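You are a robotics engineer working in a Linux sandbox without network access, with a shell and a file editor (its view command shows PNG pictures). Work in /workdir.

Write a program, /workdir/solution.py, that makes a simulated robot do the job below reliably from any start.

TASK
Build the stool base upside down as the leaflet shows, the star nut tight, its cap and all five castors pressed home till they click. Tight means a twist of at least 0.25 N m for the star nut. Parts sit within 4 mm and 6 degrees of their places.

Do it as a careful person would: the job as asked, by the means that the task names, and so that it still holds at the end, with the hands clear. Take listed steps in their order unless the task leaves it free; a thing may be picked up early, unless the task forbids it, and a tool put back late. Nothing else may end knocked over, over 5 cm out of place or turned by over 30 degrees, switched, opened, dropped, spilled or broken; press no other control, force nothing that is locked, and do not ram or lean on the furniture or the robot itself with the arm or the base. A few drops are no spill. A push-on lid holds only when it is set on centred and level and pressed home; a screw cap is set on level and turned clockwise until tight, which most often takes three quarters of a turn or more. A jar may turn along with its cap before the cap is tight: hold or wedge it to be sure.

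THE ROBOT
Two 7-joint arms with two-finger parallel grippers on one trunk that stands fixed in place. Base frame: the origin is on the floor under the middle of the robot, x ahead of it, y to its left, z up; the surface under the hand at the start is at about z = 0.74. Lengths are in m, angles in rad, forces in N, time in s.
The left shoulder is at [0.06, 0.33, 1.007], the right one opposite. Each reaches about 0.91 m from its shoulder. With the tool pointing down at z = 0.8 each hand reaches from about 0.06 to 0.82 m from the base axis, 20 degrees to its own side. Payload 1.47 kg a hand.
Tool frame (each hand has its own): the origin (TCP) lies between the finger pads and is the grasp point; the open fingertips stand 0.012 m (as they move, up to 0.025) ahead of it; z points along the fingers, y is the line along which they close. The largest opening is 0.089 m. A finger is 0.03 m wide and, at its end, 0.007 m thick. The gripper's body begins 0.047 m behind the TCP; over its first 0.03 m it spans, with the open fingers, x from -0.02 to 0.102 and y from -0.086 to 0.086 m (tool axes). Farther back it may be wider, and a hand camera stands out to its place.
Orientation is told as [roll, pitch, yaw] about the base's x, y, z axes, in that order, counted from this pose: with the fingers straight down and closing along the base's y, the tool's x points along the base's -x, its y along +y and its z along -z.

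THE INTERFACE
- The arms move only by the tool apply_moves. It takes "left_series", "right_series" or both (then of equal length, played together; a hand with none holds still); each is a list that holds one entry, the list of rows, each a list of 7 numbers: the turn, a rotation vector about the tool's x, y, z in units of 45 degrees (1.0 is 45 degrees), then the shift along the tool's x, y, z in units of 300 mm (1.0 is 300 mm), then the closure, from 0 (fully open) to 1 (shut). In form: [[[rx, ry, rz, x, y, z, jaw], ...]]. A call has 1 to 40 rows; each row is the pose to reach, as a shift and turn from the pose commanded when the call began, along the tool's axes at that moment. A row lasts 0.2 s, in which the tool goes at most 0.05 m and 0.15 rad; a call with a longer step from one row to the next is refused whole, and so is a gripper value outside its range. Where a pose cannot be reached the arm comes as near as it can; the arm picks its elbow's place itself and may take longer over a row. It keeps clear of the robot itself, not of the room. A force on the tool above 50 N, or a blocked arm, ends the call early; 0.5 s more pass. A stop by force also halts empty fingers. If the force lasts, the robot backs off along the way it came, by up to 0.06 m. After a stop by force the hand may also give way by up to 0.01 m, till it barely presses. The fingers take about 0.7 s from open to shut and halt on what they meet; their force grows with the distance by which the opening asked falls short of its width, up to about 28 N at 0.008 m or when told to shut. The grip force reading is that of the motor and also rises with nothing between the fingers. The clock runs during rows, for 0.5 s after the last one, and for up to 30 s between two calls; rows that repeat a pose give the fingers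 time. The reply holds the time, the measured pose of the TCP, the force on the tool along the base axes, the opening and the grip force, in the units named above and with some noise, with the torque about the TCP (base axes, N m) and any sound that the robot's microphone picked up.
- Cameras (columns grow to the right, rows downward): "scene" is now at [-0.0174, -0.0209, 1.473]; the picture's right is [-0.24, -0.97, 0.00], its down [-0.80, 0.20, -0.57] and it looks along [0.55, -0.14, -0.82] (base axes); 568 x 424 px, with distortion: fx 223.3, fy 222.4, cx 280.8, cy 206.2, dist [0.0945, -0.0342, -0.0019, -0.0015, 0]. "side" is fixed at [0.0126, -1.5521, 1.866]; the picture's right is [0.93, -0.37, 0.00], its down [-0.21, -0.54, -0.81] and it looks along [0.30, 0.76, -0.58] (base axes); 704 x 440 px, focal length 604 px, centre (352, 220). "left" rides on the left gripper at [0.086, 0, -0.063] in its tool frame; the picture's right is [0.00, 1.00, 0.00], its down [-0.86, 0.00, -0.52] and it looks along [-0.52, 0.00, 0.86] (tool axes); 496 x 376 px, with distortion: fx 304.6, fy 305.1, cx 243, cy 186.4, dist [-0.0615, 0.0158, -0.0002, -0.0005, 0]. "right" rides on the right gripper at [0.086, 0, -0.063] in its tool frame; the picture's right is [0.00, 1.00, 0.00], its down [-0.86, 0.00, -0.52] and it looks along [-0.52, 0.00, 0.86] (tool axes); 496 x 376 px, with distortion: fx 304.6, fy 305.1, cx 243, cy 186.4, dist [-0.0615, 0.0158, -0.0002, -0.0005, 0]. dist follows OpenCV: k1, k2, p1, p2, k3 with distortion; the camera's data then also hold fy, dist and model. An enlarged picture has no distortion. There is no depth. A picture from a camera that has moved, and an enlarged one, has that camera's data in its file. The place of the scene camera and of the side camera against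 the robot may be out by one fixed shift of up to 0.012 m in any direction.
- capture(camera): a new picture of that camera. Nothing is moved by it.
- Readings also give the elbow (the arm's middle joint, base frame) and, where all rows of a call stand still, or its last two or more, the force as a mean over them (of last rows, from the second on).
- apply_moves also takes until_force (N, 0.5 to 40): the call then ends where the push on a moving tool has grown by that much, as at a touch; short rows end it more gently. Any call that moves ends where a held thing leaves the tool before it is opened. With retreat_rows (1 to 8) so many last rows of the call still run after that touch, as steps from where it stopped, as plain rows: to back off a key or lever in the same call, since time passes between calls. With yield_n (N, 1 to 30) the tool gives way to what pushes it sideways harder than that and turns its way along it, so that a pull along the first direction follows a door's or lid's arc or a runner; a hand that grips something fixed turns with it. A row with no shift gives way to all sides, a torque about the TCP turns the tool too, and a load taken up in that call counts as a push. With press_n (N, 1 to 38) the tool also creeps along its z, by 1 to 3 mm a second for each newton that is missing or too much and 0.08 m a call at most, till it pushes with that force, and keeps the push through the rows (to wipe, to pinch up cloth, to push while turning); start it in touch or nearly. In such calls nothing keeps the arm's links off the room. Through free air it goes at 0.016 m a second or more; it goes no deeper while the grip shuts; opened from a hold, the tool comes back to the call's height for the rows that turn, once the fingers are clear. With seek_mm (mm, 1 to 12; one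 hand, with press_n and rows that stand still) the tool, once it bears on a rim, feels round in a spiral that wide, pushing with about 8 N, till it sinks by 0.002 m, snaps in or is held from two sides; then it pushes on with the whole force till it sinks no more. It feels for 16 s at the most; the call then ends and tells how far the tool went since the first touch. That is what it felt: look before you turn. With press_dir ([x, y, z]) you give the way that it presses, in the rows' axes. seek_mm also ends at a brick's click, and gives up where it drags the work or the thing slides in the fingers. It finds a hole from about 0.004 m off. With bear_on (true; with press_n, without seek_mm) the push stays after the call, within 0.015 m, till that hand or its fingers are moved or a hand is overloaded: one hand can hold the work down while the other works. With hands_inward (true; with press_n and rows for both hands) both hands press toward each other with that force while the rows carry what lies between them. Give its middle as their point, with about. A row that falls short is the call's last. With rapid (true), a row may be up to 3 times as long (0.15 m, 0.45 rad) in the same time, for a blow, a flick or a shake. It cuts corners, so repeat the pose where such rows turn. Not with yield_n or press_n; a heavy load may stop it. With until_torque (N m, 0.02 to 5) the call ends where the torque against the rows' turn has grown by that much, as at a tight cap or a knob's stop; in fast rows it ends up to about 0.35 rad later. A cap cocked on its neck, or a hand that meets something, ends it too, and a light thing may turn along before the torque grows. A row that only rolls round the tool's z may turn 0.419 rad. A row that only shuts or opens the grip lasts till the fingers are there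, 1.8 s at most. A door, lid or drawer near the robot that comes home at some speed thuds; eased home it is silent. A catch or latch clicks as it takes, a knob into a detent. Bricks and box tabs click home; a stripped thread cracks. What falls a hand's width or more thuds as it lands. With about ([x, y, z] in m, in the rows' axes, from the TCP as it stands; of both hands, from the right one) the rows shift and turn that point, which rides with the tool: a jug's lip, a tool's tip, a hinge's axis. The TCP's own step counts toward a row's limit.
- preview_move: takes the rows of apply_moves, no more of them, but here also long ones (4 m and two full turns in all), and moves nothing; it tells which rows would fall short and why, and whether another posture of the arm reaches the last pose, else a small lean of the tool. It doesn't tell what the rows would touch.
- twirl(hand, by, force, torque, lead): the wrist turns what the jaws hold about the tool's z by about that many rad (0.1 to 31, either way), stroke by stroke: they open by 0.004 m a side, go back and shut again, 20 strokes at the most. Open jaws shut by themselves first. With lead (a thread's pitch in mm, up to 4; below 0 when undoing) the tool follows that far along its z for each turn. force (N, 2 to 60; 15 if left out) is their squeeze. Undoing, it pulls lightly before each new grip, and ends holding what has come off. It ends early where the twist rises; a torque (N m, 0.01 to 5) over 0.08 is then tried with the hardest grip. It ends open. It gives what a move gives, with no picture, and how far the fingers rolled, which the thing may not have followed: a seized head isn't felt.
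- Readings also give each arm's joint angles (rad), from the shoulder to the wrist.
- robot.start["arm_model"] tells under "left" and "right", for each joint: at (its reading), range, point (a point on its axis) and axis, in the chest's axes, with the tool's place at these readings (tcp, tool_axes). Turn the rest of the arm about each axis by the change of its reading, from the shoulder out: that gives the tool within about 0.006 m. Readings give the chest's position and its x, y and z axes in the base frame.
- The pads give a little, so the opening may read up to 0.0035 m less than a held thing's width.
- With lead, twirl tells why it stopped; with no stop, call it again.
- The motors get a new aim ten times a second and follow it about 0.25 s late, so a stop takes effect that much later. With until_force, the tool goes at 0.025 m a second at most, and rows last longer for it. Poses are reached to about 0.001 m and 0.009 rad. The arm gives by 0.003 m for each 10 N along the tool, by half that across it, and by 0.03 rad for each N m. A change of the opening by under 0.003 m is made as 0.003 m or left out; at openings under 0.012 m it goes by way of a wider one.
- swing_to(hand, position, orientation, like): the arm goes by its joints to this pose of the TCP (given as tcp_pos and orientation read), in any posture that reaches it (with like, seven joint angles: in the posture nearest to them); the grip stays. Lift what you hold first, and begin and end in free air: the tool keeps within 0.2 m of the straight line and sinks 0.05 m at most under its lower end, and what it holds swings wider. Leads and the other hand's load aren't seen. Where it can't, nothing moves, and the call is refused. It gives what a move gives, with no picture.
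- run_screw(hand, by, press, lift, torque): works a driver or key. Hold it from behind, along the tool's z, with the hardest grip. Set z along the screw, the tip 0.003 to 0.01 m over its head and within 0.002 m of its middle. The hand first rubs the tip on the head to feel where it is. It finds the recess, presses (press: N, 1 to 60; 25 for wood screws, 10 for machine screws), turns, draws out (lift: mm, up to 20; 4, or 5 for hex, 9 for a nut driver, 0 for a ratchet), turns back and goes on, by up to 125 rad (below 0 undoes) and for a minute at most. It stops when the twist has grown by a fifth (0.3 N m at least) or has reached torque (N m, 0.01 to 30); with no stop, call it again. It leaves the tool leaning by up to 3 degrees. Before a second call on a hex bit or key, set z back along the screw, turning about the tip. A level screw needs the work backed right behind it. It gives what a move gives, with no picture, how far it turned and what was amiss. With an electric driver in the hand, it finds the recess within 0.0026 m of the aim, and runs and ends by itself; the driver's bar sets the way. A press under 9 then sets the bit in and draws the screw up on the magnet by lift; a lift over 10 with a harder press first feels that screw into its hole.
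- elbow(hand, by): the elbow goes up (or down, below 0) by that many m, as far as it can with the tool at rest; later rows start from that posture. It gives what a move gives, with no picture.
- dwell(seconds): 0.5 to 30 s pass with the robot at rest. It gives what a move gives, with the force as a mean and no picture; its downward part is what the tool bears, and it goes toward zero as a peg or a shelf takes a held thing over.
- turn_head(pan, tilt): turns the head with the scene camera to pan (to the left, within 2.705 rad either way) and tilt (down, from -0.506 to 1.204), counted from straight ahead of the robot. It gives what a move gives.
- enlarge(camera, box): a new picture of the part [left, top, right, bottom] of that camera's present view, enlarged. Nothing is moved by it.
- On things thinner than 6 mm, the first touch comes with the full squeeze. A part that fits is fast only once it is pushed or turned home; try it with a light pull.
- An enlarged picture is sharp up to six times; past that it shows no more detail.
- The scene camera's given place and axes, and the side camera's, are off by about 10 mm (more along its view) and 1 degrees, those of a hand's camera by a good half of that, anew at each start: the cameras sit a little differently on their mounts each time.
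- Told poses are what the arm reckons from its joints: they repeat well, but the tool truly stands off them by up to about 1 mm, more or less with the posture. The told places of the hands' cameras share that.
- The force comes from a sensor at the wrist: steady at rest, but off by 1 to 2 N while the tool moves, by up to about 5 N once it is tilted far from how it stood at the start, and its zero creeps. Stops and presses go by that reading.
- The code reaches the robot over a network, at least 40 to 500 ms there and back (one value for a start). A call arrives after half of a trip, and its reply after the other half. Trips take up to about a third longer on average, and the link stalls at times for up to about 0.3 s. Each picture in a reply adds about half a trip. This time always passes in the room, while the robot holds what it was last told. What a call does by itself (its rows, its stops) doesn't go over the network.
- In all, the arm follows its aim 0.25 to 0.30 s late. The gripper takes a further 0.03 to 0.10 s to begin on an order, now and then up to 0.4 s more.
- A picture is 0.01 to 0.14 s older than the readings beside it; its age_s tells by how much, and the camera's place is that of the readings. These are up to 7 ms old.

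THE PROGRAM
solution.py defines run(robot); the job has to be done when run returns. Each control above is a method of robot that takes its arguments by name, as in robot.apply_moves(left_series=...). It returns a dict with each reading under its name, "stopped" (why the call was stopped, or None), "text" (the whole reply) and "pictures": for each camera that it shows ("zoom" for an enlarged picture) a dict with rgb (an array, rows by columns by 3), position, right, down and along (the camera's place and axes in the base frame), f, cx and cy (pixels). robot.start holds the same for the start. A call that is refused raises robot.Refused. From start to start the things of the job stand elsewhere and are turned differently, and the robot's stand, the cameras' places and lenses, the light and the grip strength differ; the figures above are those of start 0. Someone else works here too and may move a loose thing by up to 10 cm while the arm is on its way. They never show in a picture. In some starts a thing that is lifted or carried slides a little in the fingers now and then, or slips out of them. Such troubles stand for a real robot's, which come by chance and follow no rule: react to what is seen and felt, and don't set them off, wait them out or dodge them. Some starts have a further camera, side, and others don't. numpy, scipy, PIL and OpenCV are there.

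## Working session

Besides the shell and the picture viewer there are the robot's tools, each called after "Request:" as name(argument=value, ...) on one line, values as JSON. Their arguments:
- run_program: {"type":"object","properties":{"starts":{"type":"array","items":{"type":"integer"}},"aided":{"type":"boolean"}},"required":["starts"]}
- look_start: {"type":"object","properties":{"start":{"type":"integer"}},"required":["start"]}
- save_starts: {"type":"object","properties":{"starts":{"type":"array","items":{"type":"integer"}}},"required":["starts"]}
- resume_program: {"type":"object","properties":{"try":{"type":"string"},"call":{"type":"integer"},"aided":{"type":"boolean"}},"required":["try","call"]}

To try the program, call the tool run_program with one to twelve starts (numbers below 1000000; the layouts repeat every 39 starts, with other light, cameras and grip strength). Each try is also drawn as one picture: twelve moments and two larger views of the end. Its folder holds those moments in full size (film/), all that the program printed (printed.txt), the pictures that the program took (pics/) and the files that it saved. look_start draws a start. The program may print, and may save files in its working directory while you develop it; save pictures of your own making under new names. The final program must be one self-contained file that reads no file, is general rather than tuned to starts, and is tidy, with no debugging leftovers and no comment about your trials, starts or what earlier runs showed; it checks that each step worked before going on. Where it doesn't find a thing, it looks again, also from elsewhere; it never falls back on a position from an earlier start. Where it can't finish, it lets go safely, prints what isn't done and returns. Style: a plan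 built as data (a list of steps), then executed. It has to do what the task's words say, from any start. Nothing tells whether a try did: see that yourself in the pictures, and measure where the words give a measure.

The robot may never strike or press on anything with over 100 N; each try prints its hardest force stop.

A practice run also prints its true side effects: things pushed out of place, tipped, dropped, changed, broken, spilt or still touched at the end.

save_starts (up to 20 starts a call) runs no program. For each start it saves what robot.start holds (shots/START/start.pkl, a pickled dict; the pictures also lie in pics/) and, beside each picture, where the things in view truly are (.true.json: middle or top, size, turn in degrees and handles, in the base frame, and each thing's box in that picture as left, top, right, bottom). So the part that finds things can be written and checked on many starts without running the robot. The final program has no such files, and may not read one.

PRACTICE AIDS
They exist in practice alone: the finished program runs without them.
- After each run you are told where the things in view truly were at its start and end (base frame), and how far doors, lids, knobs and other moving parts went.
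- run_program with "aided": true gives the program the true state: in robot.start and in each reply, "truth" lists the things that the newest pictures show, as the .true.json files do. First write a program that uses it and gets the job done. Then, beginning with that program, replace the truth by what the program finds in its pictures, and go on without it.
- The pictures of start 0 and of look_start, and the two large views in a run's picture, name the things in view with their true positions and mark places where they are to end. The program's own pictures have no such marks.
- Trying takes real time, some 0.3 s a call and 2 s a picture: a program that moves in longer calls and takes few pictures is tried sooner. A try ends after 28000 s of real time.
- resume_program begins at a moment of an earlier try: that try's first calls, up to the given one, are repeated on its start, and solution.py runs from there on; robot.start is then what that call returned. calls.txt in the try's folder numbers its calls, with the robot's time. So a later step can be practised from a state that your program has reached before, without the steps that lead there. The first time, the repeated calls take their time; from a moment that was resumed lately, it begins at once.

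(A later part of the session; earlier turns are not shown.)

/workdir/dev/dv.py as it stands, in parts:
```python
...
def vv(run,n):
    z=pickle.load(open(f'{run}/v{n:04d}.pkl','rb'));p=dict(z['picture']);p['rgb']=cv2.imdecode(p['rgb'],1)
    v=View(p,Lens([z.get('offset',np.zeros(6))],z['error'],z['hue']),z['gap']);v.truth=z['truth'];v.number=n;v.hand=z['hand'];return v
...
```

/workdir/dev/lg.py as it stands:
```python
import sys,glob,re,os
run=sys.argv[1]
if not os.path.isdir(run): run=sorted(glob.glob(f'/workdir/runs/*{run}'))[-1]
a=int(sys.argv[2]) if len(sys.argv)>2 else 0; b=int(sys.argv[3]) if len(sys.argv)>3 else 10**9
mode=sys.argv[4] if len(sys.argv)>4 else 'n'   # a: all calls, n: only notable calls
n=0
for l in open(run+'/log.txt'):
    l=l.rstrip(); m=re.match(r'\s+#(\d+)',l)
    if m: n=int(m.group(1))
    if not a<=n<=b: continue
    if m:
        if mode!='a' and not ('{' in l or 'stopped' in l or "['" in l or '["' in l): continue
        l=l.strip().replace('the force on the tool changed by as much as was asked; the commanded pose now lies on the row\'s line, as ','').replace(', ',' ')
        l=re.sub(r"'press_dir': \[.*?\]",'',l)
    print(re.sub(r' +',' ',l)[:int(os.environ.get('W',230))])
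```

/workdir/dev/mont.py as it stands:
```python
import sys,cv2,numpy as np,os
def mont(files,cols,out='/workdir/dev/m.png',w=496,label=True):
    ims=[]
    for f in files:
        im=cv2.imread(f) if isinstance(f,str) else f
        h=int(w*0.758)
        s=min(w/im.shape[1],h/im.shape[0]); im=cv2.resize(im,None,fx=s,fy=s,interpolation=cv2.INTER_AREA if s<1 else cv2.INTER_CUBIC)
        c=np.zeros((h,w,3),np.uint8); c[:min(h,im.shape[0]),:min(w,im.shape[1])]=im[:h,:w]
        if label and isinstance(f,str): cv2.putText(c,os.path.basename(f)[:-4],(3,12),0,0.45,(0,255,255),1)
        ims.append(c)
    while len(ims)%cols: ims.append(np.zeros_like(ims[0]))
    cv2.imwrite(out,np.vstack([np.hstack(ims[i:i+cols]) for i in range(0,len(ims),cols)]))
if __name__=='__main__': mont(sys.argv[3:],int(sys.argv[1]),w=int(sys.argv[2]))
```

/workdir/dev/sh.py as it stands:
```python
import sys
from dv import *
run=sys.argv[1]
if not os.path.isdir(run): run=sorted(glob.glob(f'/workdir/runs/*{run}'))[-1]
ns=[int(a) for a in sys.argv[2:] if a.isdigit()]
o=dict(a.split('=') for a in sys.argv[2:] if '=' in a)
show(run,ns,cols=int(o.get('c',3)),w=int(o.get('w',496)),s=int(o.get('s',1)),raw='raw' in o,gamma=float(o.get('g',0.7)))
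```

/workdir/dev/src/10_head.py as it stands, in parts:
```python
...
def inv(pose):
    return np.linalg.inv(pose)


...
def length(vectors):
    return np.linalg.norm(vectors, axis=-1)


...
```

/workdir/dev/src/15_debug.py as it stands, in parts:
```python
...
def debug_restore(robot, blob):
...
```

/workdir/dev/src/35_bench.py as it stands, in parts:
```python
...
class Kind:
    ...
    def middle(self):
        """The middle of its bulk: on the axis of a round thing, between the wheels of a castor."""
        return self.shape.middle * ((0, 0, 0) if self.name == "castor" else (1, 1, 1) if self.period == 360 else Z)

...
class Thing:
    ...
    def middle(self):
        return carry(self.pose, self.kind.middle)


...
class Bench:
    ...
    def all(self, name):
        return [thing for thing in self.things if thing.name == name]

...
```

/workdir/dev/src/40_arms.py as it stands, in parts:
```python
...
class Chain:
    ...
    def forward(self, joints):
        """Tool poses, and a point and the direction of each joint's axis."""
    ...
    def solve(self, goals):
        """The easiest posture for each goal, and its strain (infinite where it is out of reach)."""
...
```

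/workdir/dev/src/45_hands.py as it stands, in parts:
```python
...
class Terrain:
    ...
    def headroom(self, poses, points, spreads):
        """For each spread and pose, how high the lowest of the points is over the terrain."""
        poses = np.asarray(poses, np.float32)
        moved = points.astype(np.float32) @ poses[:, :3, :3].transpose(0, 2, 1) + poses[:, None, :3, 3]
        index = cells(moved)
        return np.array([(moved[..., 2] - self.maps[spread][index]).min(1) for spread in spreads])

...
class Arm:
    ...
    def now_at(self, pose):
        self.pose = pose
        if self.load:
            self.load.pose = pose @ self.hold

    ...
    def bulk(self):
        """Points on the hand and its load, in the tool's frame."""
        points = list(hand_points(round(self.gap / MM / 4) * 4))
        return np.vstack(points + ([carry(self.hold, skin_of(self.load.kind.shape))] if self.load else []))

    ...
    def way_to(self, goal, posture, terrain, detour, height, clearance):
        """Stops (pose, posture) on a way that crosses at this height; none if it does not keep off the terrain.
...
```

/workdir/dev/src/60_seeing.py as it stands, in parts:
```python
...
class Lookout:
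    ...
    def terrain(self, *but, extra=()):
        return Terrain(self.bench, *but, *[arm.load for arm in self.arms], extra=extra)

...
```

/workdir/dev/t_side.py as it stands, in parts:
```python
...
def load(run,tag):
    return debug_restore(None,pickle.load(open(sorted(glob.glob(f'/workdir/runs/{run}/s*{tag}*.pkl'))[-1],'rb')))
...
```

```bash
cd /workdir/dev; python3 sh.py 026_start285 589 602 617 619 c=2 w=496; cat t_side.py; cat x_swing.py
```

```text
from dv import *
np.set_printoptions(precision=3,suppress=True,linewidth=200)
def load(run,tag):
    return debug_restore(None,pickle.load(open(sorted(glob.glob(f'/workdir/runs/{run}/s*{tag}*.pkl'))[-1],'rb')))
def tell(plan,goal):
    if not plan: print('   none');return
    pk=plan.thing.pose@plan.grasp.tool; pl=goal@plan.grasp.tool
    print('  ',plan.arm.name,'cost',round(plan.cost,2),'pick lean',round(lean_of(pk)/DEG),'slope',round(pk[2,1],2),'place lean',round(lean_of(pl)/DEG),'slope',round(pl[2,1],2),'tilt',round(tilt_of(goal)/DEG),'at',goal[:3,3],'tcp in thing',plan.grasp.tool[:3,3]*1000,'w',round(plan.grasp.width*1000,1))
def aside(job,t):
    t0=time.time()
    for goals,costs in spare_places(job.bench,job.arms,t,job.site):
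        plan=plan_transfer(job.arms,t,goals,job.terrain(t),False,costs);print(' aside',len(goals),round(time.time()-t0,1),'s');tell(plan,plan and goals[plan.goal])
        if plan: return plan,goals
if __name__=='__main__':
  for run in ('015_start44','015_start42','015_start45'):
    job=load(run,'end');b=job.bench
    for t in b.things:
        if t.name=='leg' and t.free:
            print(run,t.middle,round(tilt_of(t.pose)/DEG));t0=time.time();r=job.plan_fitting(t);print(round(time.time()-t0,1),'s');aside(job,t)
def run(robot):
    DBG["quiet"] = True
    job = Job(robot)
    L, R = job.arms
    np.set_printoptions(precision=2, suppress=True, linewidth=200)
    def go(arm, q, depth=0):
        q = np.array(q)
        try:
            arm.swing(arm.chain.forward(q[None])[0][0], q)
            print(' ' * depth, 'ok', arm.read('joint angles'), (arm.read('joint angles')-q).round(1).any())
            return True
        except Refusal as e:
            print(' ' * depth, 'REF', str(e)[28:330] if depth == 0 else '')
            if depth >= 3: return False
            half = (arm.read('joint angles') + q) / 2
            return go(arm, half, depth + 1) and go(arm, q, depth + 1)
    job.get_bearings()
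    c = min(job.bench.all('castor'), key=lambda t: length(t.middle[:2] - [0.525, -0.205]))
    job.make_sure(c)
    job.pick(plan_transfer([R], c, [c.pose], job.terrain(c), False))
    job.park(R)
    arm = R
    rest = arm.read('joint angles')
    for a, b in [([0.658,-0.028,-0.15,2.578,0.918,-0.489,-0.581], [0.2846,-0.4027,-0.1601,2.1063,-0.0631,1.4336,0.1456]),
                 ([1.307,0.871,-0.295,1.031,-0.586,0.988,1.419], [1.1901,0.704,-0.2689,1.2164,-0.6583,1.0077,-1.6751]),
                 ([0.398,0.033,-0.374,2.211,2.04,-0.414,-1.655], [0.7801,0.9144,-0.0673,0.6827,0.4586,2.2408,0.57]),
                 ([-0.866,-0.426,-0.232,2.707,-2.075,-0.534,1.438], [1.1914,0.9258,-0.2784,0.8394,-0.6148,1.3289,-1.9083])]:
        print('there'); go(arm, a); print('on'); go(arm, b)
```

View /workdir/dev/m.png

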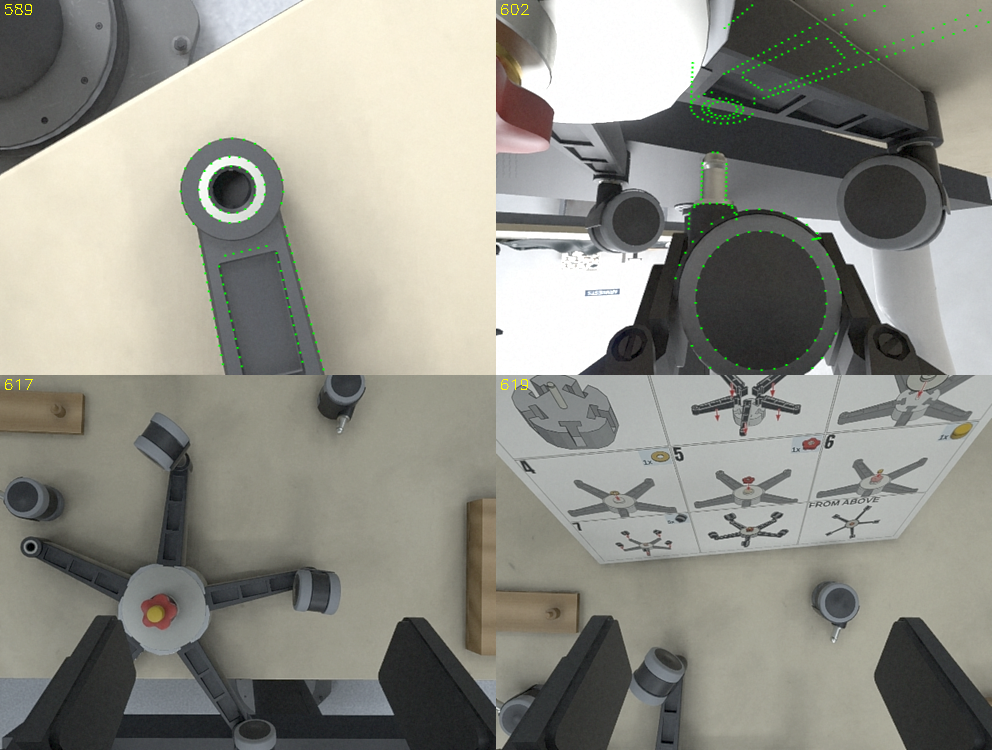

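```bash
cd /workdir/dev; sed -n 585,603p ../runs/026_start285/calls.txt | cut -c1-400; cat dv.py | head -30
```

```text
585 1446.9 s enlarge
586 1465.8 s apply_moves
587 1468.6 s swing_to
588 1470.8 s apply_moves
589 1470.9 s enlarge
590 1472.3 s apply_moves
591 1475.1 s swing_to
592 1476.4 s apply_moves
593 1476.7 s enlarge
594 1478.4 s apply_moves
595 1481.5 s apply_moves
596 1483.1 s apply_moves
597 1485.0 s apply_moves
598 1485.2 s enlarge
599 1486.4 s apply_moves
600 1492.2 s swing_to
601 1493.4 s apply_moves
602 1493.5 s enlarge
603 1496.2 s apply_moves
import glob,pickle,time,os
for _f in sorted(glob.glob('/workdir/dev/src/*.py')): exec(compile(open(_f).read(),_f,'exec'))
from mont import mont
def pk(f,lens,gap=0.0889):
    z=pickle.load(open(f,'rb'));v=View(z['pictures']['zoom'],lens,gap);v.truth=z.get('truth',[]);return v
def overlay(v,bodies,others=(),s=1,gamma=0.7,crop=None):
    im=(255*(v.rgb[:,:,::-1]/255)**gamma).astype(np.uint8).copy()
    if s!=1: im=cv2.resize(im,None,fx=s,fy=s,interpolation=cv2.INTER_CUBIC)
    px=np.zeros((0,2))
    if bodies:
        _,px,_=visible_edges(v,bodies,others)
        for p in px: cv2.circle(im,tuple((((p+.5)*s-.5)*16).astype(int)),8,(0,255,0),-1,cv2.LINE_AA,4)
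    if crop and len(px):
        c=(px.min(0)+px.max(0))/2*s;r=max((px.max(0)-px.min(0))*[1,1.32])*s*crop/2
        im=cv2.getRectSubPix(im,(int(2*r),int(2*r/1.32)),tuple(map(float,c)))
    return im
def vv(run,n):
    z=pickle.load(open(f'{run}/v{n:04d}.pkl','rb'));p=dict(z['picture']);p['rgb']=cv2.imdecode(p['rgb'],1)
    v=View(p,Lens([z.get('offset',np.zeros(6))],z['error'],z['hue']),z['gap']);v.truth=z['truth'];v.number=n;v.hand=z['hand'];return v
def show(run,ns,cols=3,w=496,s=1,gamma=0.7,raw=False):
    ims=[]
    for n in ns:
        v=vv(run,n);bodies=[];others=[]
        for f in sorted(glob.glob(f'{run}/f{n:04d}_*.pkl')):
            z=pickle.load(open(f,'rb'));bodies+=[(KINDS[a].shape,p) for a,p in z['bodies']]
        im=overlay(v,[] if raw else bodies,s=s,gamma=gamma);cv2.putText(im,str(n),(3,14),0,0.5,(0,255,255),1);ims.append(im)
    mont(ims,cols,w=w)
```

```bash
cd /workdir/dev; cat > t_285.py <<'EOF'
from t_side import *
run='/workdir/runs/026_start285'
job=debug_restore(None,pickle.load(open(glob.glob(run+'/s0577*')[0],'rb')))
R=job.arms[1]
v598,v602=vv(run,598),vv(run,602)
z=pickle.load(open(run+'/f0598_load.pkl','rb'))
c=min(job.bench.all('castor'),key=lambda t:length(t.middle[:2]-[.584,-.408]))
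R.load=c;R.hold=inv(v598.tool)@z['bodies'][0][1];R.now_at(v598.tool)
R.readings['right_finger_gap']=0.051
q0,s=R.chain.solve([v598.tool]);print(q0,s)
R.readings['right_joint angles']=q0[0]
goal=v602.tool
q1,s=R.chain.solve([goal]);print(q1,s)
T=job.terrain()
stops=R.way_to(goal,q1[0],T,[],0.06,0.018)
print([ (p[:3,3],q) for p,q in stops])
way=np.linspace(stops[0][1],stops[1][1],30)
P=R.chain.forward(way)[0]
room=T.headroom(P,R.bulk(),(0,10,24,64))
for p,r in zip(P,room.T): print(p[:3,3],p[:3,2].round(2),r)
print([(t.name,t.middle) for t in job.bench.things if t.name in('castor','hub','cap')])
EOF
python3 t_285.py
```

```text
[[ 0.255  0.343 -0.368  2.256  2.524  0.277 -2.525]] [0.538]
[[ 0.993  0.942 -0.096  1.041  0.383  1.893  0.388]] [0.012]
[(array([ 0.58 , -0.407,  0.826]), array([ 0.239,  0.276, -0.341,  2.258,  2.456,  0.215, -2.469])), (array([0.295, 0.132, 0.857]), array([ 0.991,  0.933, -0.093,  1.031,  0.382,  1.911,  0.395]))]
[ 0.58  -0.407  0.826] [ 0.71  0.01 -0.71] [0.06  0.06  0.06  0.031]
[ 0.608 -0.38   0.837] [ 0.74  0.08 -0.67] [0.07 0.07 0.07 0.07]
[ 0.633 -0.35   0.848] [ 0.76  0.16 -0.63] [0.079 0.079 0.079 0.079]
[ 0.653 -0.316  0.859] [ 0.76  0.25 -0.6 ] [0.089 0.089 0.089 0.089]
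[ 0.67  -0.279  0.869] [ 0.75  0.34 -0.57] [0.097 0.097 0.097 0.097]
[ 0.682 -0.241  0.878] [ 0.72  0.43 -0.54] [0.105 0.105 0.105 0.105]
[ 0.689 -0.201  0.886] [ 0.68  0.52 -0.52] [0.113 0.113 0.113 0.104]
[ 0.691 -0.161  0.894] [ 0.63  0.6  -0.5 ] [0.119 0.119 0.105 0.027]
[ 0.689 -0.12   0.9  ] [ 0.56  0.67 -0.48] [0.124 0.124 0.101 0.024]
[ 0.682 -0.081  0.905] [ 0.48  0.74 -0.48] [0.128 0.127 0.104 0.034]
[ 0.672 -0.043  0.909] [ 0.39  0.79 -0.47] [0.108 0.091 0.079 0.047]
[ 0.657 -0.007  0.912] [ 0.3   0.83 -0.47] [0.091 0.08  0.075 0.055]
[0.639 0.026 0.913] [ 0.19  0.86 -0.48] [0.091 0.082 0.079 0.058]
[0.618 0.057 0.914] [ 0.09  0.87 -0.49] [0.098 0.091 0.082 0.057]
[0.595 0.084 0.913] [-0.02  0.87 -0.5 ] [0.097 0.097 0.085 0.049]
[0.57  0.108 0.911] [-0.12  0.85 -0.52] [0.094 0.093 0.092 0.04 ]
[0.544 0.128 0.908] [-0.22  0.82 -0.53] [0.089 0.088 0.084 0.045]
[0.517 0.145 0.904] [-0.32  0.77 -0.55] [0.093 0.084 0.072 0.04 ]
[0.491 0.158 0.899] [-0.4   0.71 -0.58] [0.081 0.076 0.06  0.036]
[0.464 0.167 0.894] [-0.48  0.64 -0.6 ] [0.075 0.064 0.049 0.032]
[0.439 0.173 0.889] [-0.55  0.56 -0.62] [0.062 0.055 0.046 0.028]
[0.415 0.176 0.884] [-0.61  0.47 -0.64] [0.063 0.052 0.044 0.024]
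[0.392 0.176 0.878] [-0.65  0.37 -0.66] [0.079 0.063 0.042 0.024]
[0.372 0.174 0.873] [-0.68  0.27 -0.68] [0.079 0.068 0.047 0.032]
[0.353 0.17  0.869] [-0.7   0.17 -0.69] [0.066 0.06  0.056 0.034]
[0.337 0.164 0.864] [-0.71  0.06 -0.7 ] [0.06  0.055 0.053 0.039]
[0.323 0.157 0.861] [-0.7  -0.04 -0.71] [0.056 0.055 0.042 0.039]
[0.312 0.149 0.859] [-0.68 -0.14 -0.71] [0.057 0.04  0.036 0.034]
[0.302 0.141 0.857] [-0.66 -0.24 -0.71] [0.031 0.031 0.031 0.03 ]
[0.295 0.132 0.857] [-0.62 -0.34 -0.71] [0.029 0.029 0.029 0.028]
[('hub', array([0.472, 0.088, 0.778])), ('castor', array([ 0.574, -0.073,  0.803])), ('castor', array([ 0.37 , -0.088,  0.804])), ('castor', array([ 0.584, -0.408,  0.799])), ('castor', array([0.658, 0.169, 0.804])), ('castor', array([ 0.641, -0.004,  0.763])), ('cap', array([0.472, 0.088, 0.814]))]
```

```bash
cd /workdir/dev; for s in 292 282; do echo == $s; grep -n -E "TROUBLE|TEST DROP|pick washer|examine washer|drag" ../runs/026_start$s/log.txt | cut -c1-200; done; W=200 python3 lg.py 026_start292 0 9999 a | grep -A12 "pick washer" | sed -n 28,75p
```

```text
== 292
211:TEST DROP leg [0.5945 0.1183 0.8643]
213:TROUBLE drop the five legs into the hub test: let go of the leg 
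444:TEST DROP leg [0.6064 0.2333 0.8454]
446:TROUBLE drop the five legs into the hub test: let go of the leg 
628:TEST DROP plate [ 0.6919 -0.0555  0.8737]
630:TROUBLE lay the clamp plate over the stud test: let go of the plate 
765:examine washer [0.8154 0.3128 0.7594] 0 0.8378
768:pick washer left cost 1.42 lean 15 15 slope -2.341e-05 open 0.044 [-0.0003  0.      0.0206]
784:TEST DROP washer [0.6648 0.0952 0.8796]
786:TROUBLE lay the washer on the plate test: let go of the washer 
864:examine washer [0.6933 0.1564 0.7409] 0 0.8218
867:pick washer left cost 1.958 lean 0.003872 0 slope -4.451e-05 open 0.044 [0.     0.     0.0257]
884:TROUBLE lay the washer on the plate the washer slipped out of the fingers 
964:examine washer [0.6805 0.2304 0.7409] 0 0.8467
967:pick washer left cost 2.158 lean 0.00577 0 slope -9.552e-05 open 0.044 [0.     0.     0.0257]
978:TROUBLE lay the washer on the plate the fingers did not close on the washer 
1046:examine washer [0.6804 0.2288 0.7409] 0 0.847
1049:pick washer left cost 5.159 lean 0.006544 0 slope -0.0001108 open 0.044 [0.     0.     0.0257]
1060:TROUBLE lay the washer on the plate the fingers did not close on the washer 
1130:examine washer [0.6801 0.2289 0.7409] 0 0.8299
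1135:pick washer left cost 8.283 lean 0.005428 0 slope -9.459e-05 open 0.044 [0.     0.     0.0257]
1146:TROUBLE lay the washer on the plate the fingers did not close on the washer 
1216:examine washer [0.6814 0.2296 0.7409] 0 0.8398
1219:drag washer [0.6814 0.2296 0.7409] [-0.0499  0.0866  0.    ] None
1220:TROUBLE lay the washer on the plate there is no way to take hold of the washer 
1287:examine washer [0.6812 0.2296 0.7409] 0 0.8399
1290:drag washer [0.6812 0.2296 0.7409] [-0.0499  0.0866  0.    ] None
1291:TROUBLE lay the washer on the plate there is no way to take hold of the washer 
1358:examine washer [0.6811 0.2296 0.741 ] 0 0.8466
1361:drag washer [0.6811 0.2296 0.741 ] [-0.0499  0.0866  0.    ] None
1362:TROUBLE lay the washer on the plate there is no way to take hold of the washer 
== 282
382:TEST DROP leg [0.6354 0.3667 0.8183]
384:TROUBLE drop the five legs into the hub test: let go of the leg 
500:TEST DROP leg [0.5116 0.1601 0.8635]
502:TROUBLE drop the five legs into the hub test: let go of the leg 
713:examine washer [0.6615 0.2878 0.7488] 0 0.7955
716:pick washer left cost 1.958 lean 0.003697 0 slope 6.658e-06 open 0.044 [0.     0.     0.0257]
725:TROUBLE lay the washer on the plate the fingers met something on their way down to the washer 
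783:examine washer [0.6611 0.2878 0.7489] 0 0.8317
786:pick washer left cost 1.958 lean 0.006008 0 slope -5.628e-05 open 0.044 [0.     0.     0.0257]
803:TEST DROP washer [0.5831 0.1255 0.8475]
805:TROUBLE lay the washer on the plate test: let go of the washer 
869:examine washer [0.5812 0.1183 0.7405] 0 0.8317
872:pick washer left cost 1.958 lean 0.00283 0 slope -3.116e-05 open 0.044 [0.     0.     0.0257]
889:TEST DROP washer [0.4966 0.0234 0.8459]
891:TROUBLE lay the washer on the plate test: let go of the washer 
950:examine washer [0.4992 0.0238 0.7824] 0 0.4284
955:pick washer left cost 0.6035 lean 0.8701 150 slope 2.623e-17 open 0.044 [-0.0115 -0.      0.0188]
990:examine washer [0.4124 0.2158 0.7405] 0 0.8358
993:pick washer left cost 1.957 lean 0.00174 0 slope 5.162e-07 open 0.044 [0.     0.     0.0257]
1004:TROUBLE lay the washer on the plate the fingers did not close on the washer 
1063:examine washer [0.4126 0.2227 0.7406] 0 0.8383
1066:pick washer left cost 1.957 lean 0.001845 0 slope -1.818e-05 open 0.044 [0.     0.     0.0257]
1083:TROUBLE lay the washer on the plate the washer slipped out of the fingers 
1145:examine washer [0.4884 0.1821 0.7404] 0 0.1792
1150:TROUBLE lay the washer on the plate no washer was found 
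1193:TROUBLE lay the washer on the plate no washer was found 
1235:TROUBLE lay the washer on the plate no washer was found 
1277:TROUBLE lay the washer on the plate no washer was found 
1319:TROUBLE lay the washer on the plate no washer was found 
1361:TROUBLE lay the washer on the plate no washer was found 
--
pick washer left cost 2.158 lean 0.00577 0 slope -9.552e-05 open 0.044 [0. 0. 0.0257]
way 0.105 0 0.028
#505 t=1203.6 l apply [0.6807 0.2015 0.8611] F [-0.3 -0.4 -0.6] M [0.06 -0.01 -0.01] gap 0.0884 0
#506 t=1205.7 l swing [0.6803 0.2301 0.8572] F [-0.7 -0.5 -0.6] M [0.05 -0.05 0.0] gap 0.0884 0.1
#507 t=1207.0 l apply [0.6807 0.2309 0.8254] F [-0.4 -0.2 -0.1] M [0.0 -0.03 0.0] gap 0.0884 0
#508 look l [ 0. -0.3 0.1 2. -1.1 1.5]
hover [-0.17 0.14 0.01 0. 0.09 0.02] 0.7904
#509 t=1208.6 l apply [0.6803 0.2301 0.8155] F [-0.7 -0.2 -0.2] M [0.01 -0.09 0.0] gap 0.0436 0.1
#510 t=1211.4 l apply {'until_force': 6} [0.6808 0.2305 0.7655] F [-0.4 0.2 -0.3] M [-0.06 -0.03 0.01] gap 0.0436 0
#511 t=1213.5 l apply {'press_n': 2.5 } [0.6809 0.2303 0.7638] F [-1.6 -0.4 3.2] M [0.13 0.09 0.05] gap 0.0439 0.3
#512 t=1216.1 l apply {'press_n': 2.5 } [0.6804 0.2303 0.7668] F [0.0 0.3 1.0] M [0.04 0.01 -0.01] gap 0 22.6
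TROUBLE lay the washer on the plate the fingers did not close on the washer
#513 t=1217.2 l apply [0.6805 0.2298 0.7675] F [0.2 -1.0 1.8] M [-0.01 0.04 0.0] gap 0.0075 0.1
--
pick washer left cost 5.159 lean 0.006544 0 slope -0.0001108 open 0.044 [0. 0. 0.0257]
way 0.105 0 0.028
#549 t=1315.3 l apply [0.6803 0.1992 0.8616] F [-0.6 -0.4 -0.8] M [0.06 -0.06 -0.02] gap 0.0888 0.1
#550 t=1317.4 l swing [0.6806 0.2292 0.8575] F [-0.5 0.0 -1.3] M [-0.03 -0.07 0.01] gap 0.0888 0
#551 t=1318.8 l apply [0.6807 0.2284 0.8254] F [-0.8 0.4 -0.3] M [-0.09 -0.1 0.0] gap 0.0888 0
#552 look l [-0.1 0.6 0.4 -2. 0.9 0.9]
hover [-0.66 0.14 0. -0.01 0.08 0.02] 0.787
#553 t=1320.5 l apply [0.6801 0.2292 0.8156] F [-0.9 0.4 -0.4] M [-0.08 -0.1 0.0] gap 0.0436 0
#554 t=1323.3 l apply {'until_force': 6} [0.6798 0.2298 0.766] F [-0.8 0.0 -0.4] M [-0.03 -0.1 0.01] gap 0.0436 0
#555 t=1325.4 l apply {'press_n': 2.5 } [0.68 0.2298 0.7638] F [-1.6 -0.1 2.3] M [-0.04 -0.06 -0.01] gap 0.0439 0.3
#556 t=1328.0 l apply {'press_n': 2.5 } [0.6799 0.2298 0.7667] F [0.2 0.3 1.9] M [-0.04 -0.05 0.01] gap 0 22.2
TROUBLE lay the washer on the plate the fingers did not close on the washer
#557 t=1329.1 l apply [0.6799 0.2296 0.7673] F [-0.8 0.5 3.5] M [-0.06 -0.04 0.0] gap 0.0081 0.1
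--
pick washer left cost 8.283 lean 0.005428 0 slope -9.459e-05 open 0.044 [0. 0. 0.0257]
way 0.105 0 0.028
#595 t=1432.0 l apply [0.6801 0.1996 0.8606] F [-0.6 -0.5 -0.2] M [0.06 -0.05 -0.02] gap 0.0884 0.1
#596 t=1434.1 l swing [0.6803 0.229 0.8573] F [-0.7 0.0 0.2] M [-0.02 -0.08 0.01] gap 0.0884 0
#597 t=1435.4 l apply [0.68 0.2288 0.8259] F [-0.7 0.0 -0.5] M [-0.01 -0.07 0.01] gap 0.0884 0.1
#598 look l [-0.5 0.2 -0.2 1. -0.9 -0.4]
hover [-0.62 -0.15 0. -0. 0.08 0.02] 0.7763
#599 t=1437.0 l apply [0.6795 0.2287 0.8154] F [-0.4 0.3 0.1] M [-0.06 -0.03 0.01] gap 0.0445 0
#600 t=1439.9 l apply {'until_force': 6} [0.6802 0.2292 0.7658] F [-0.6 0.3 -0.2] M [-0.06 -0.06 0.01] gap 0.0445 0.1
#601 t=1441.9 l apply {'press_n': 2.5 } [0.6802 0.2293 0.7636] F [-1.4 0.5 2.6] M [-0.1 -0.03 -0.01] gap 0.0445 0
#602 t=1443.7 l apply {'press_n': 2.5 } [0.6804 0.2267 0.7668] F [-0.8 0.5 -0.4] M [-0.1 -0.11 0.01] gap 0 23.1 stopped in row 1 (left hand): the held thing left the tool; the commanded pose is now th
TROUBLE lay the washer on the plate the fingers did not close on the washer
#603 t=1445.5 l apply [0.6809 0.2271 0.7674] F [-1.0 -0.1 0.1] M [0.0 -0.13 0.0] gap 0.0096 0
```

```bash
cd /workdir/dev; sed -n 867,886p ../runs/026_start292/log.txt | sed 's/, / /g; s/  */ /g' | cut -c1-260; echo; sed -n '872,891p;993,1005p;1066,1086p' ../runs/026_start282/log.txt | sed 's/, / /g; s/  */ /g' | cut -c1-260
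```

```text
pick washer left cost 1.958 lean 0.003872 0 slope -4.451e-05 open 0.044 [0. 0. 0.0257]
way 0.105 0 0.028
 #450 t=1069.8 l apply [0.6783 0.1308 0.861] F [-0.2 -0.2 -0.6] M [0.03 -0.01 0.0] gap 0.0888 0.2 
 #451 t=1073.7 l swing [0.6934 0.1555 0.8582] F [0.1 0.4 -0.1] M [-0.08 0.01 0.0] gap 0.0888 0 
 #452 t=1075.0 l apply [0.6931 0.1567 0.8246] F [-0.3 0.2 -0.4] M [-0.05 -0.05 0.0] gap 0.0888 0 
 #453 look l [-0.8 -0.4 1.1 -0.1 -0.6 1.5]
hover [-1.32 -0.24 -0.02 0.03 -0.08 -0.02] 0.7514
 #454 t=1076.7 l apply [0.6923 0.1564 0.8161] F [-0.3 -0.3 -0.3] M [0.03 -0.04 0.0] gap 0.0436 0.1 
 #455 t=1079.5 l apply {'until_force': 6} [0.6926 0.1564 0.7662] F [-0.1 -0.3 -0.2] M [0.04 -0.01 0.0] gap 0.0436 0 
 #456 t=1081.6 l apply {'press_n': 2.5 'press_dir': [-0.00013467715897481694 5.890778029930374e-05 0.9999999891949679]} [0.6929 0.1565 0.7637] F [-1.4 0.2 2.8] M [0.01 0.02 -0.02] gap 0.0436 0 
 #457 t=1084.6 l apply {'press_n': 2.5 'press_dir': [1.2246467991461283e-16 0.0 0.9999999999989998]} [0.6931 0.1567 0.7651] F [0.0 0.6 2.9] M [-0.03 -0.08 0.0] gap 0.03 27 
 #458 t=1086.5 l apply [0.6927 0.1563 0.7984] F [-0.5 -0.1 -0.8] M [0.0 -0.08 -0.01] gap 0.03 27.4 
 #459 look l [-0.6 0. 0.2 -0.8 0.9 -0.4]
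load [ 0. 0. 0. 0. -0. -0.] 0.7977 0.7777
carry 0.125 0 0.028
 #460 t=1088.3 l apply [0.6931 0.1563 0.8901] F [-0.4 -0.2 -0.7] M [0.01 -0.06 0.0] gap 0.03 26.6 
 #461 t=1089.1 l swing [0.6931 0.1561 0.8906] F [-0.6 -0.5 -0.5] M [0.05 -0.09 0.0] gap 0 22.9 stopped (left hand): the held thing left the tool; the commanded pose is now the measured one ['heard: thud']
TROUBLE lay the washer on the plate the washer slipped out of the fingers 
 #462 t=1090.4 l apply [0.693 0.1558 0.8906] F [-0.5 -0.2 -0.4] M [0.02 -0.07 0.0] gap 0.01 0 
 #463 t=1092.5 l apply [0.6933 0.157 0.9504] F [-0.3 -0.3 -0.2] M [0.03 -0.03 0.0] gap 0.01 0 

pick washer left cost 1.958 lean 0.00283 0 slope -3.116e-05 open 0.044 [0. 0. 0.0257]
way 0.105 0 0.028
 #454 t=1140.9 l apply [0.605 0.1049 0.861] F [-0.2 -0.1 -0.1] M [0.04 -0.04 0.0] gap 0.0889 0.1 
 #455 t=1142.7 l swing [0.5811 0.1188 0.8575] F [-0.5 -0.2 0.0] M [0.04 -0.08 0.0] gap 0.0889 0 
 #456 t=1144.3 l apply [0.5813 0.1178 0.8247] F [-0.5 -0.3 0.0] M [0.06 -0.08 0.01] gap 0.0889 0 
 #457 look l [-0.2 1.1 0.8 -1.2 -1.2 1.7]
hover [-1.21 0.16 -0.03 0. -0.05 -0.01] 0.7675
 #458 t=1146.8 l apply [0.5803 0.1193 0.8157] F [-0.4 -0.1 -0.1] M [0.04 -0.08 0.01] gap 0.0437 0.1 
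 #459 t=1149.9 l apply {'until_force': 6} [0.5803 0.119 0.7653] F [-0.4 0.1 0.0] M [0.01 -0.08 0.02] gap 0.0437 0 
 #460 t=1152.3 l apply {'press_n': 2.5 'press_dir': [-7.989202161119373e-06 4.081149997737593e-05 0.9999999991342967]} [0.5806 0.1188 0.7637] F [-1.1 0.4 2.7] M [0.01 -0.02 -0.02] gap 0.0437 0.1 
 #461 t=1155.5 l apply {'press_n': 2.5 'press_dir': [1.2246467991461285e-16 0.0 0.9999999999989999]} [0.5809 0.1193 0.7651] F [-0.2 0.4 3.0] M [0.01 -0.07 0.01] gap 0.0296 28.5 
 #462 t=1157.7 l apply [0.5805 0.1192 0.7993] F [-0.4 -0.1 -0.3] M [0.03 -0.07 0.01] gap 0.0296 27.8 
 #463 look l [-0.8 0.8 1.2 0.8 0.7 0.2]
load [ 0.32 -0.78 -0.54 -0.04 -2.32 0. ] 0.8611 0.476
carry 0.105 0 0.028
 #464 t=1160.2 l apply [0.5801 0.119 0.8694] F [-0.2 -0.3 -0.7] M [0.06 -0.04 0.0] gap 0.0296 27.8 
 #465 t=1162.2 l swing [0.497 0.0232 0.87] F [-0.3 -0.5 -0.2] M [0.08 -0.04 0.0] gap 0.0296 27.8 
TEST DROP washer [0.4966 0.0234 0.8459]
 #466 t=1163.9 l apply [0.4586 -0.0094 0.8683] F [-0.4 -0.1 0.0] M [0.03 -0.07 0.01] gap 0.0411 0 
TROUBLE lay the washer on the plate test: let go of the washer 
pick washer left cost 1.957 lean 0.00174 0 slope 5.162e-07 open 0.044 [0. 0. 0.0257]
way 0.105 0 0.028
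 #521 t=1302.3 l apply [0.4382 0.2001 0.8606] F [-0.3 -0.3 -0.3] M [0.07 -0.04 -0.02] gap 0.0884 0.1 
 #522 t=1304.3 l swing [0.4125 0.2159 0.8565] F [-0.2 -0.1 0.0] M [0.03 -0.04 0.01] gap 0.0884 0.1 
 #523 t=1305.8 l apply [0.4124 0.2154 0.8255] F [-0.1 -0.4 0.2] M [0.08 -0.03 0.02] gap 0.0884 0.1 
 #524 look l [-0.7 0.4 -0.1 3.1 -1.6 3.2]
hover [-0.38 -0.51 -0.02 0.01 -0.05 -0. ] 0.7729
 #525 t=1308.3 l apply [0.4123 0.2151 0.8153] F [-0.2 -0.3 -0.1] M [0.05 -0.04 0.02] gap 0.0437 0 
 #526 t=1311.6 l apply {'until_force': 6} [0.4127 0.215 0.7657] F [0.0 -0.5 0.0] M [0.08 0.0 0.01] gap 0.0437 0 
 #527 t=1313.9 l apply {'press_n': 2.5 'press_dir': [-8.330120690113264e-05 -2.6165466864916205e-06 0.9999999965260311]} [0.4127 0.2154 0.7638] F [-1.3 -1.1 2.6] M [0.1 0.01 0.05] gap 0.0437 0.1 
 #528 t=1315.3 l apply {'press_n': 2.5 'press_dir': [-0.0019999986666648113 -0.0039999813333618656 0.9999900000263332]} [0.4133 0.2153 0.7668] F [-0.6 -0.1 1.5] M [0.04 -0.05 0.01] gap 0 22.3 stopped in row 1 (left hand): the force on the tool passed its limit
TROUBLE lay the washer on the plate the fingers did not close on the washer 
 #529 t=1316.7 l apply [0.414 0.2148 0.7675] F [0.0 0.1 0.3] M [0.02 -0.02 0.01] gap 0.0081 0.1 ['stops so far: 1 the hardest at 50 N']
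pick washer left cost 1.957 lean 0.001845 0 slope -1.818e-05 open 0.044 [0. 0. 0.0257]
way 0.105 0 0.028
 #559 t=1393.5 l apply [0.4373 0.2086 0.8601] F [-0.6 0.1 -0.7] M [0.01 -0.07 0.01] gap 0.0889 0.1 ['stops so far: 1 the hardest at 50 N']
 #560 t=1396.7 l swing [0.4123 0.2226 0.8565] F [-0.2 -0.3 -0.3] M [0.06 -0.04 0.01] gap 0.0889 0.1 ['stops so far: 1 the hardest at 50 N']
 #561 t=1398.2 l apply [0.4126 0.2227 0.8253] F [-0.5 -0.2 -0.3] M [0.05 -0.09 0.01] gap 0.0889 0 ['stops so far: 1 the hardest at 50 N']
 #562 look l [ 0.8 -0.1 -0.2 1.1 -3.5 1. ]
hover [ 0.7 0.51 0. -0.07 0.1 0. ] 0.6978
 #563 t=1400.8 l apply [0.4135 0.224 0.8154] F [-0.5 -0.1 -0.3] M [0.03 -0.08 0.01] gap 0.0439 0 ['stops so far: 1 the hardest at 50 N']
 #564 t=1403.9 l apply {'until_force': 6} [0.4141 0.2241 0.7654] F [-0.5 -0.3 -0.2] M [0.06 -0.1 0.01] gap 0.0439 0 ['stops so far: 1 the hardest at 50 N']
 #565 t=1406.3 l apply {'press_n': 2.5 'press_dir': [-9.502295470686884e-05 -1.1077527561365467e-05 0.9999999954229629]} [0.4144 0.2238 0.7637] F [1.2 0.2 2.3] M [0.07 -0.03 0.0] gap 0.0439 0.1 ['stops so far: 1 the hardest at 50 N']
 #566 t=1409.5 l apply {'press_n': 2.5 'press_dir': [0.0019999986666650554 0.0 0.9999979999996665]} [0.4141 0.2238 0.7652] F [-1.7 -0.1 5.0] M [0.0 0.0 0.02] gap 0.0296 27.9 ['stops so far: 1 the hardest at 50 N']
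 #567 t=1411.7 l apply [0.4138 0.224 0.7998] F [-0.2 -0.2 -0.5] M [0.05 -0.04 0.0] gap 0.0296 27.9 ['stops so far: 1 the hardest at 50 N']
 #568 look l [ 1. 0.1 0.6 0.1 -1.8 -1.5]
load [-0.26 0.02 -0.57 -0.02 -2.02 -0. ] 0.9003 0.3218
carry 0.08 0 0.018
 #569 t=1414.1 l apply [0.4141 0.2242 0.8448] F [-0.3 -0.2 -0.6] M [0.06 -0.06 0.01] gap 0.0296 28.2 ['stops so far: 1 the hardest at 50 N']
 #570 t=1416.5 l swing [0.4728 0.0748 0.8616] F [-1.9 -3.0 -0.7] M [0.31 -0.21 0.0] gap 0 22.9 stopped (left hand): the held thing left the tool; the commanded pose is now the measured one ['stops so far: 1 the hardest at 50 N']
TROUBLE lay the washer on the plate the washer slipped out of the fingers 
 #571 t=1418.1 l apply [0.4747 0.0793 0.8615] F [-0.3 -0.2 -0.4] M [0.05 -0.05 0.02] gap 0.0099 0.1 ['heard: thud' 'stops so far: 1 the hardest at 50 N']
 #572 t=1420.5 l apply [0.4748 0.0793 0.9217] F [-0.3 -0.2 -0.2] M [0.05 -0.05 0.0] gap 0.0099 0.1 ['stops so far: 1 the hardest at 50 N']
way 0.105 0 0.028
```

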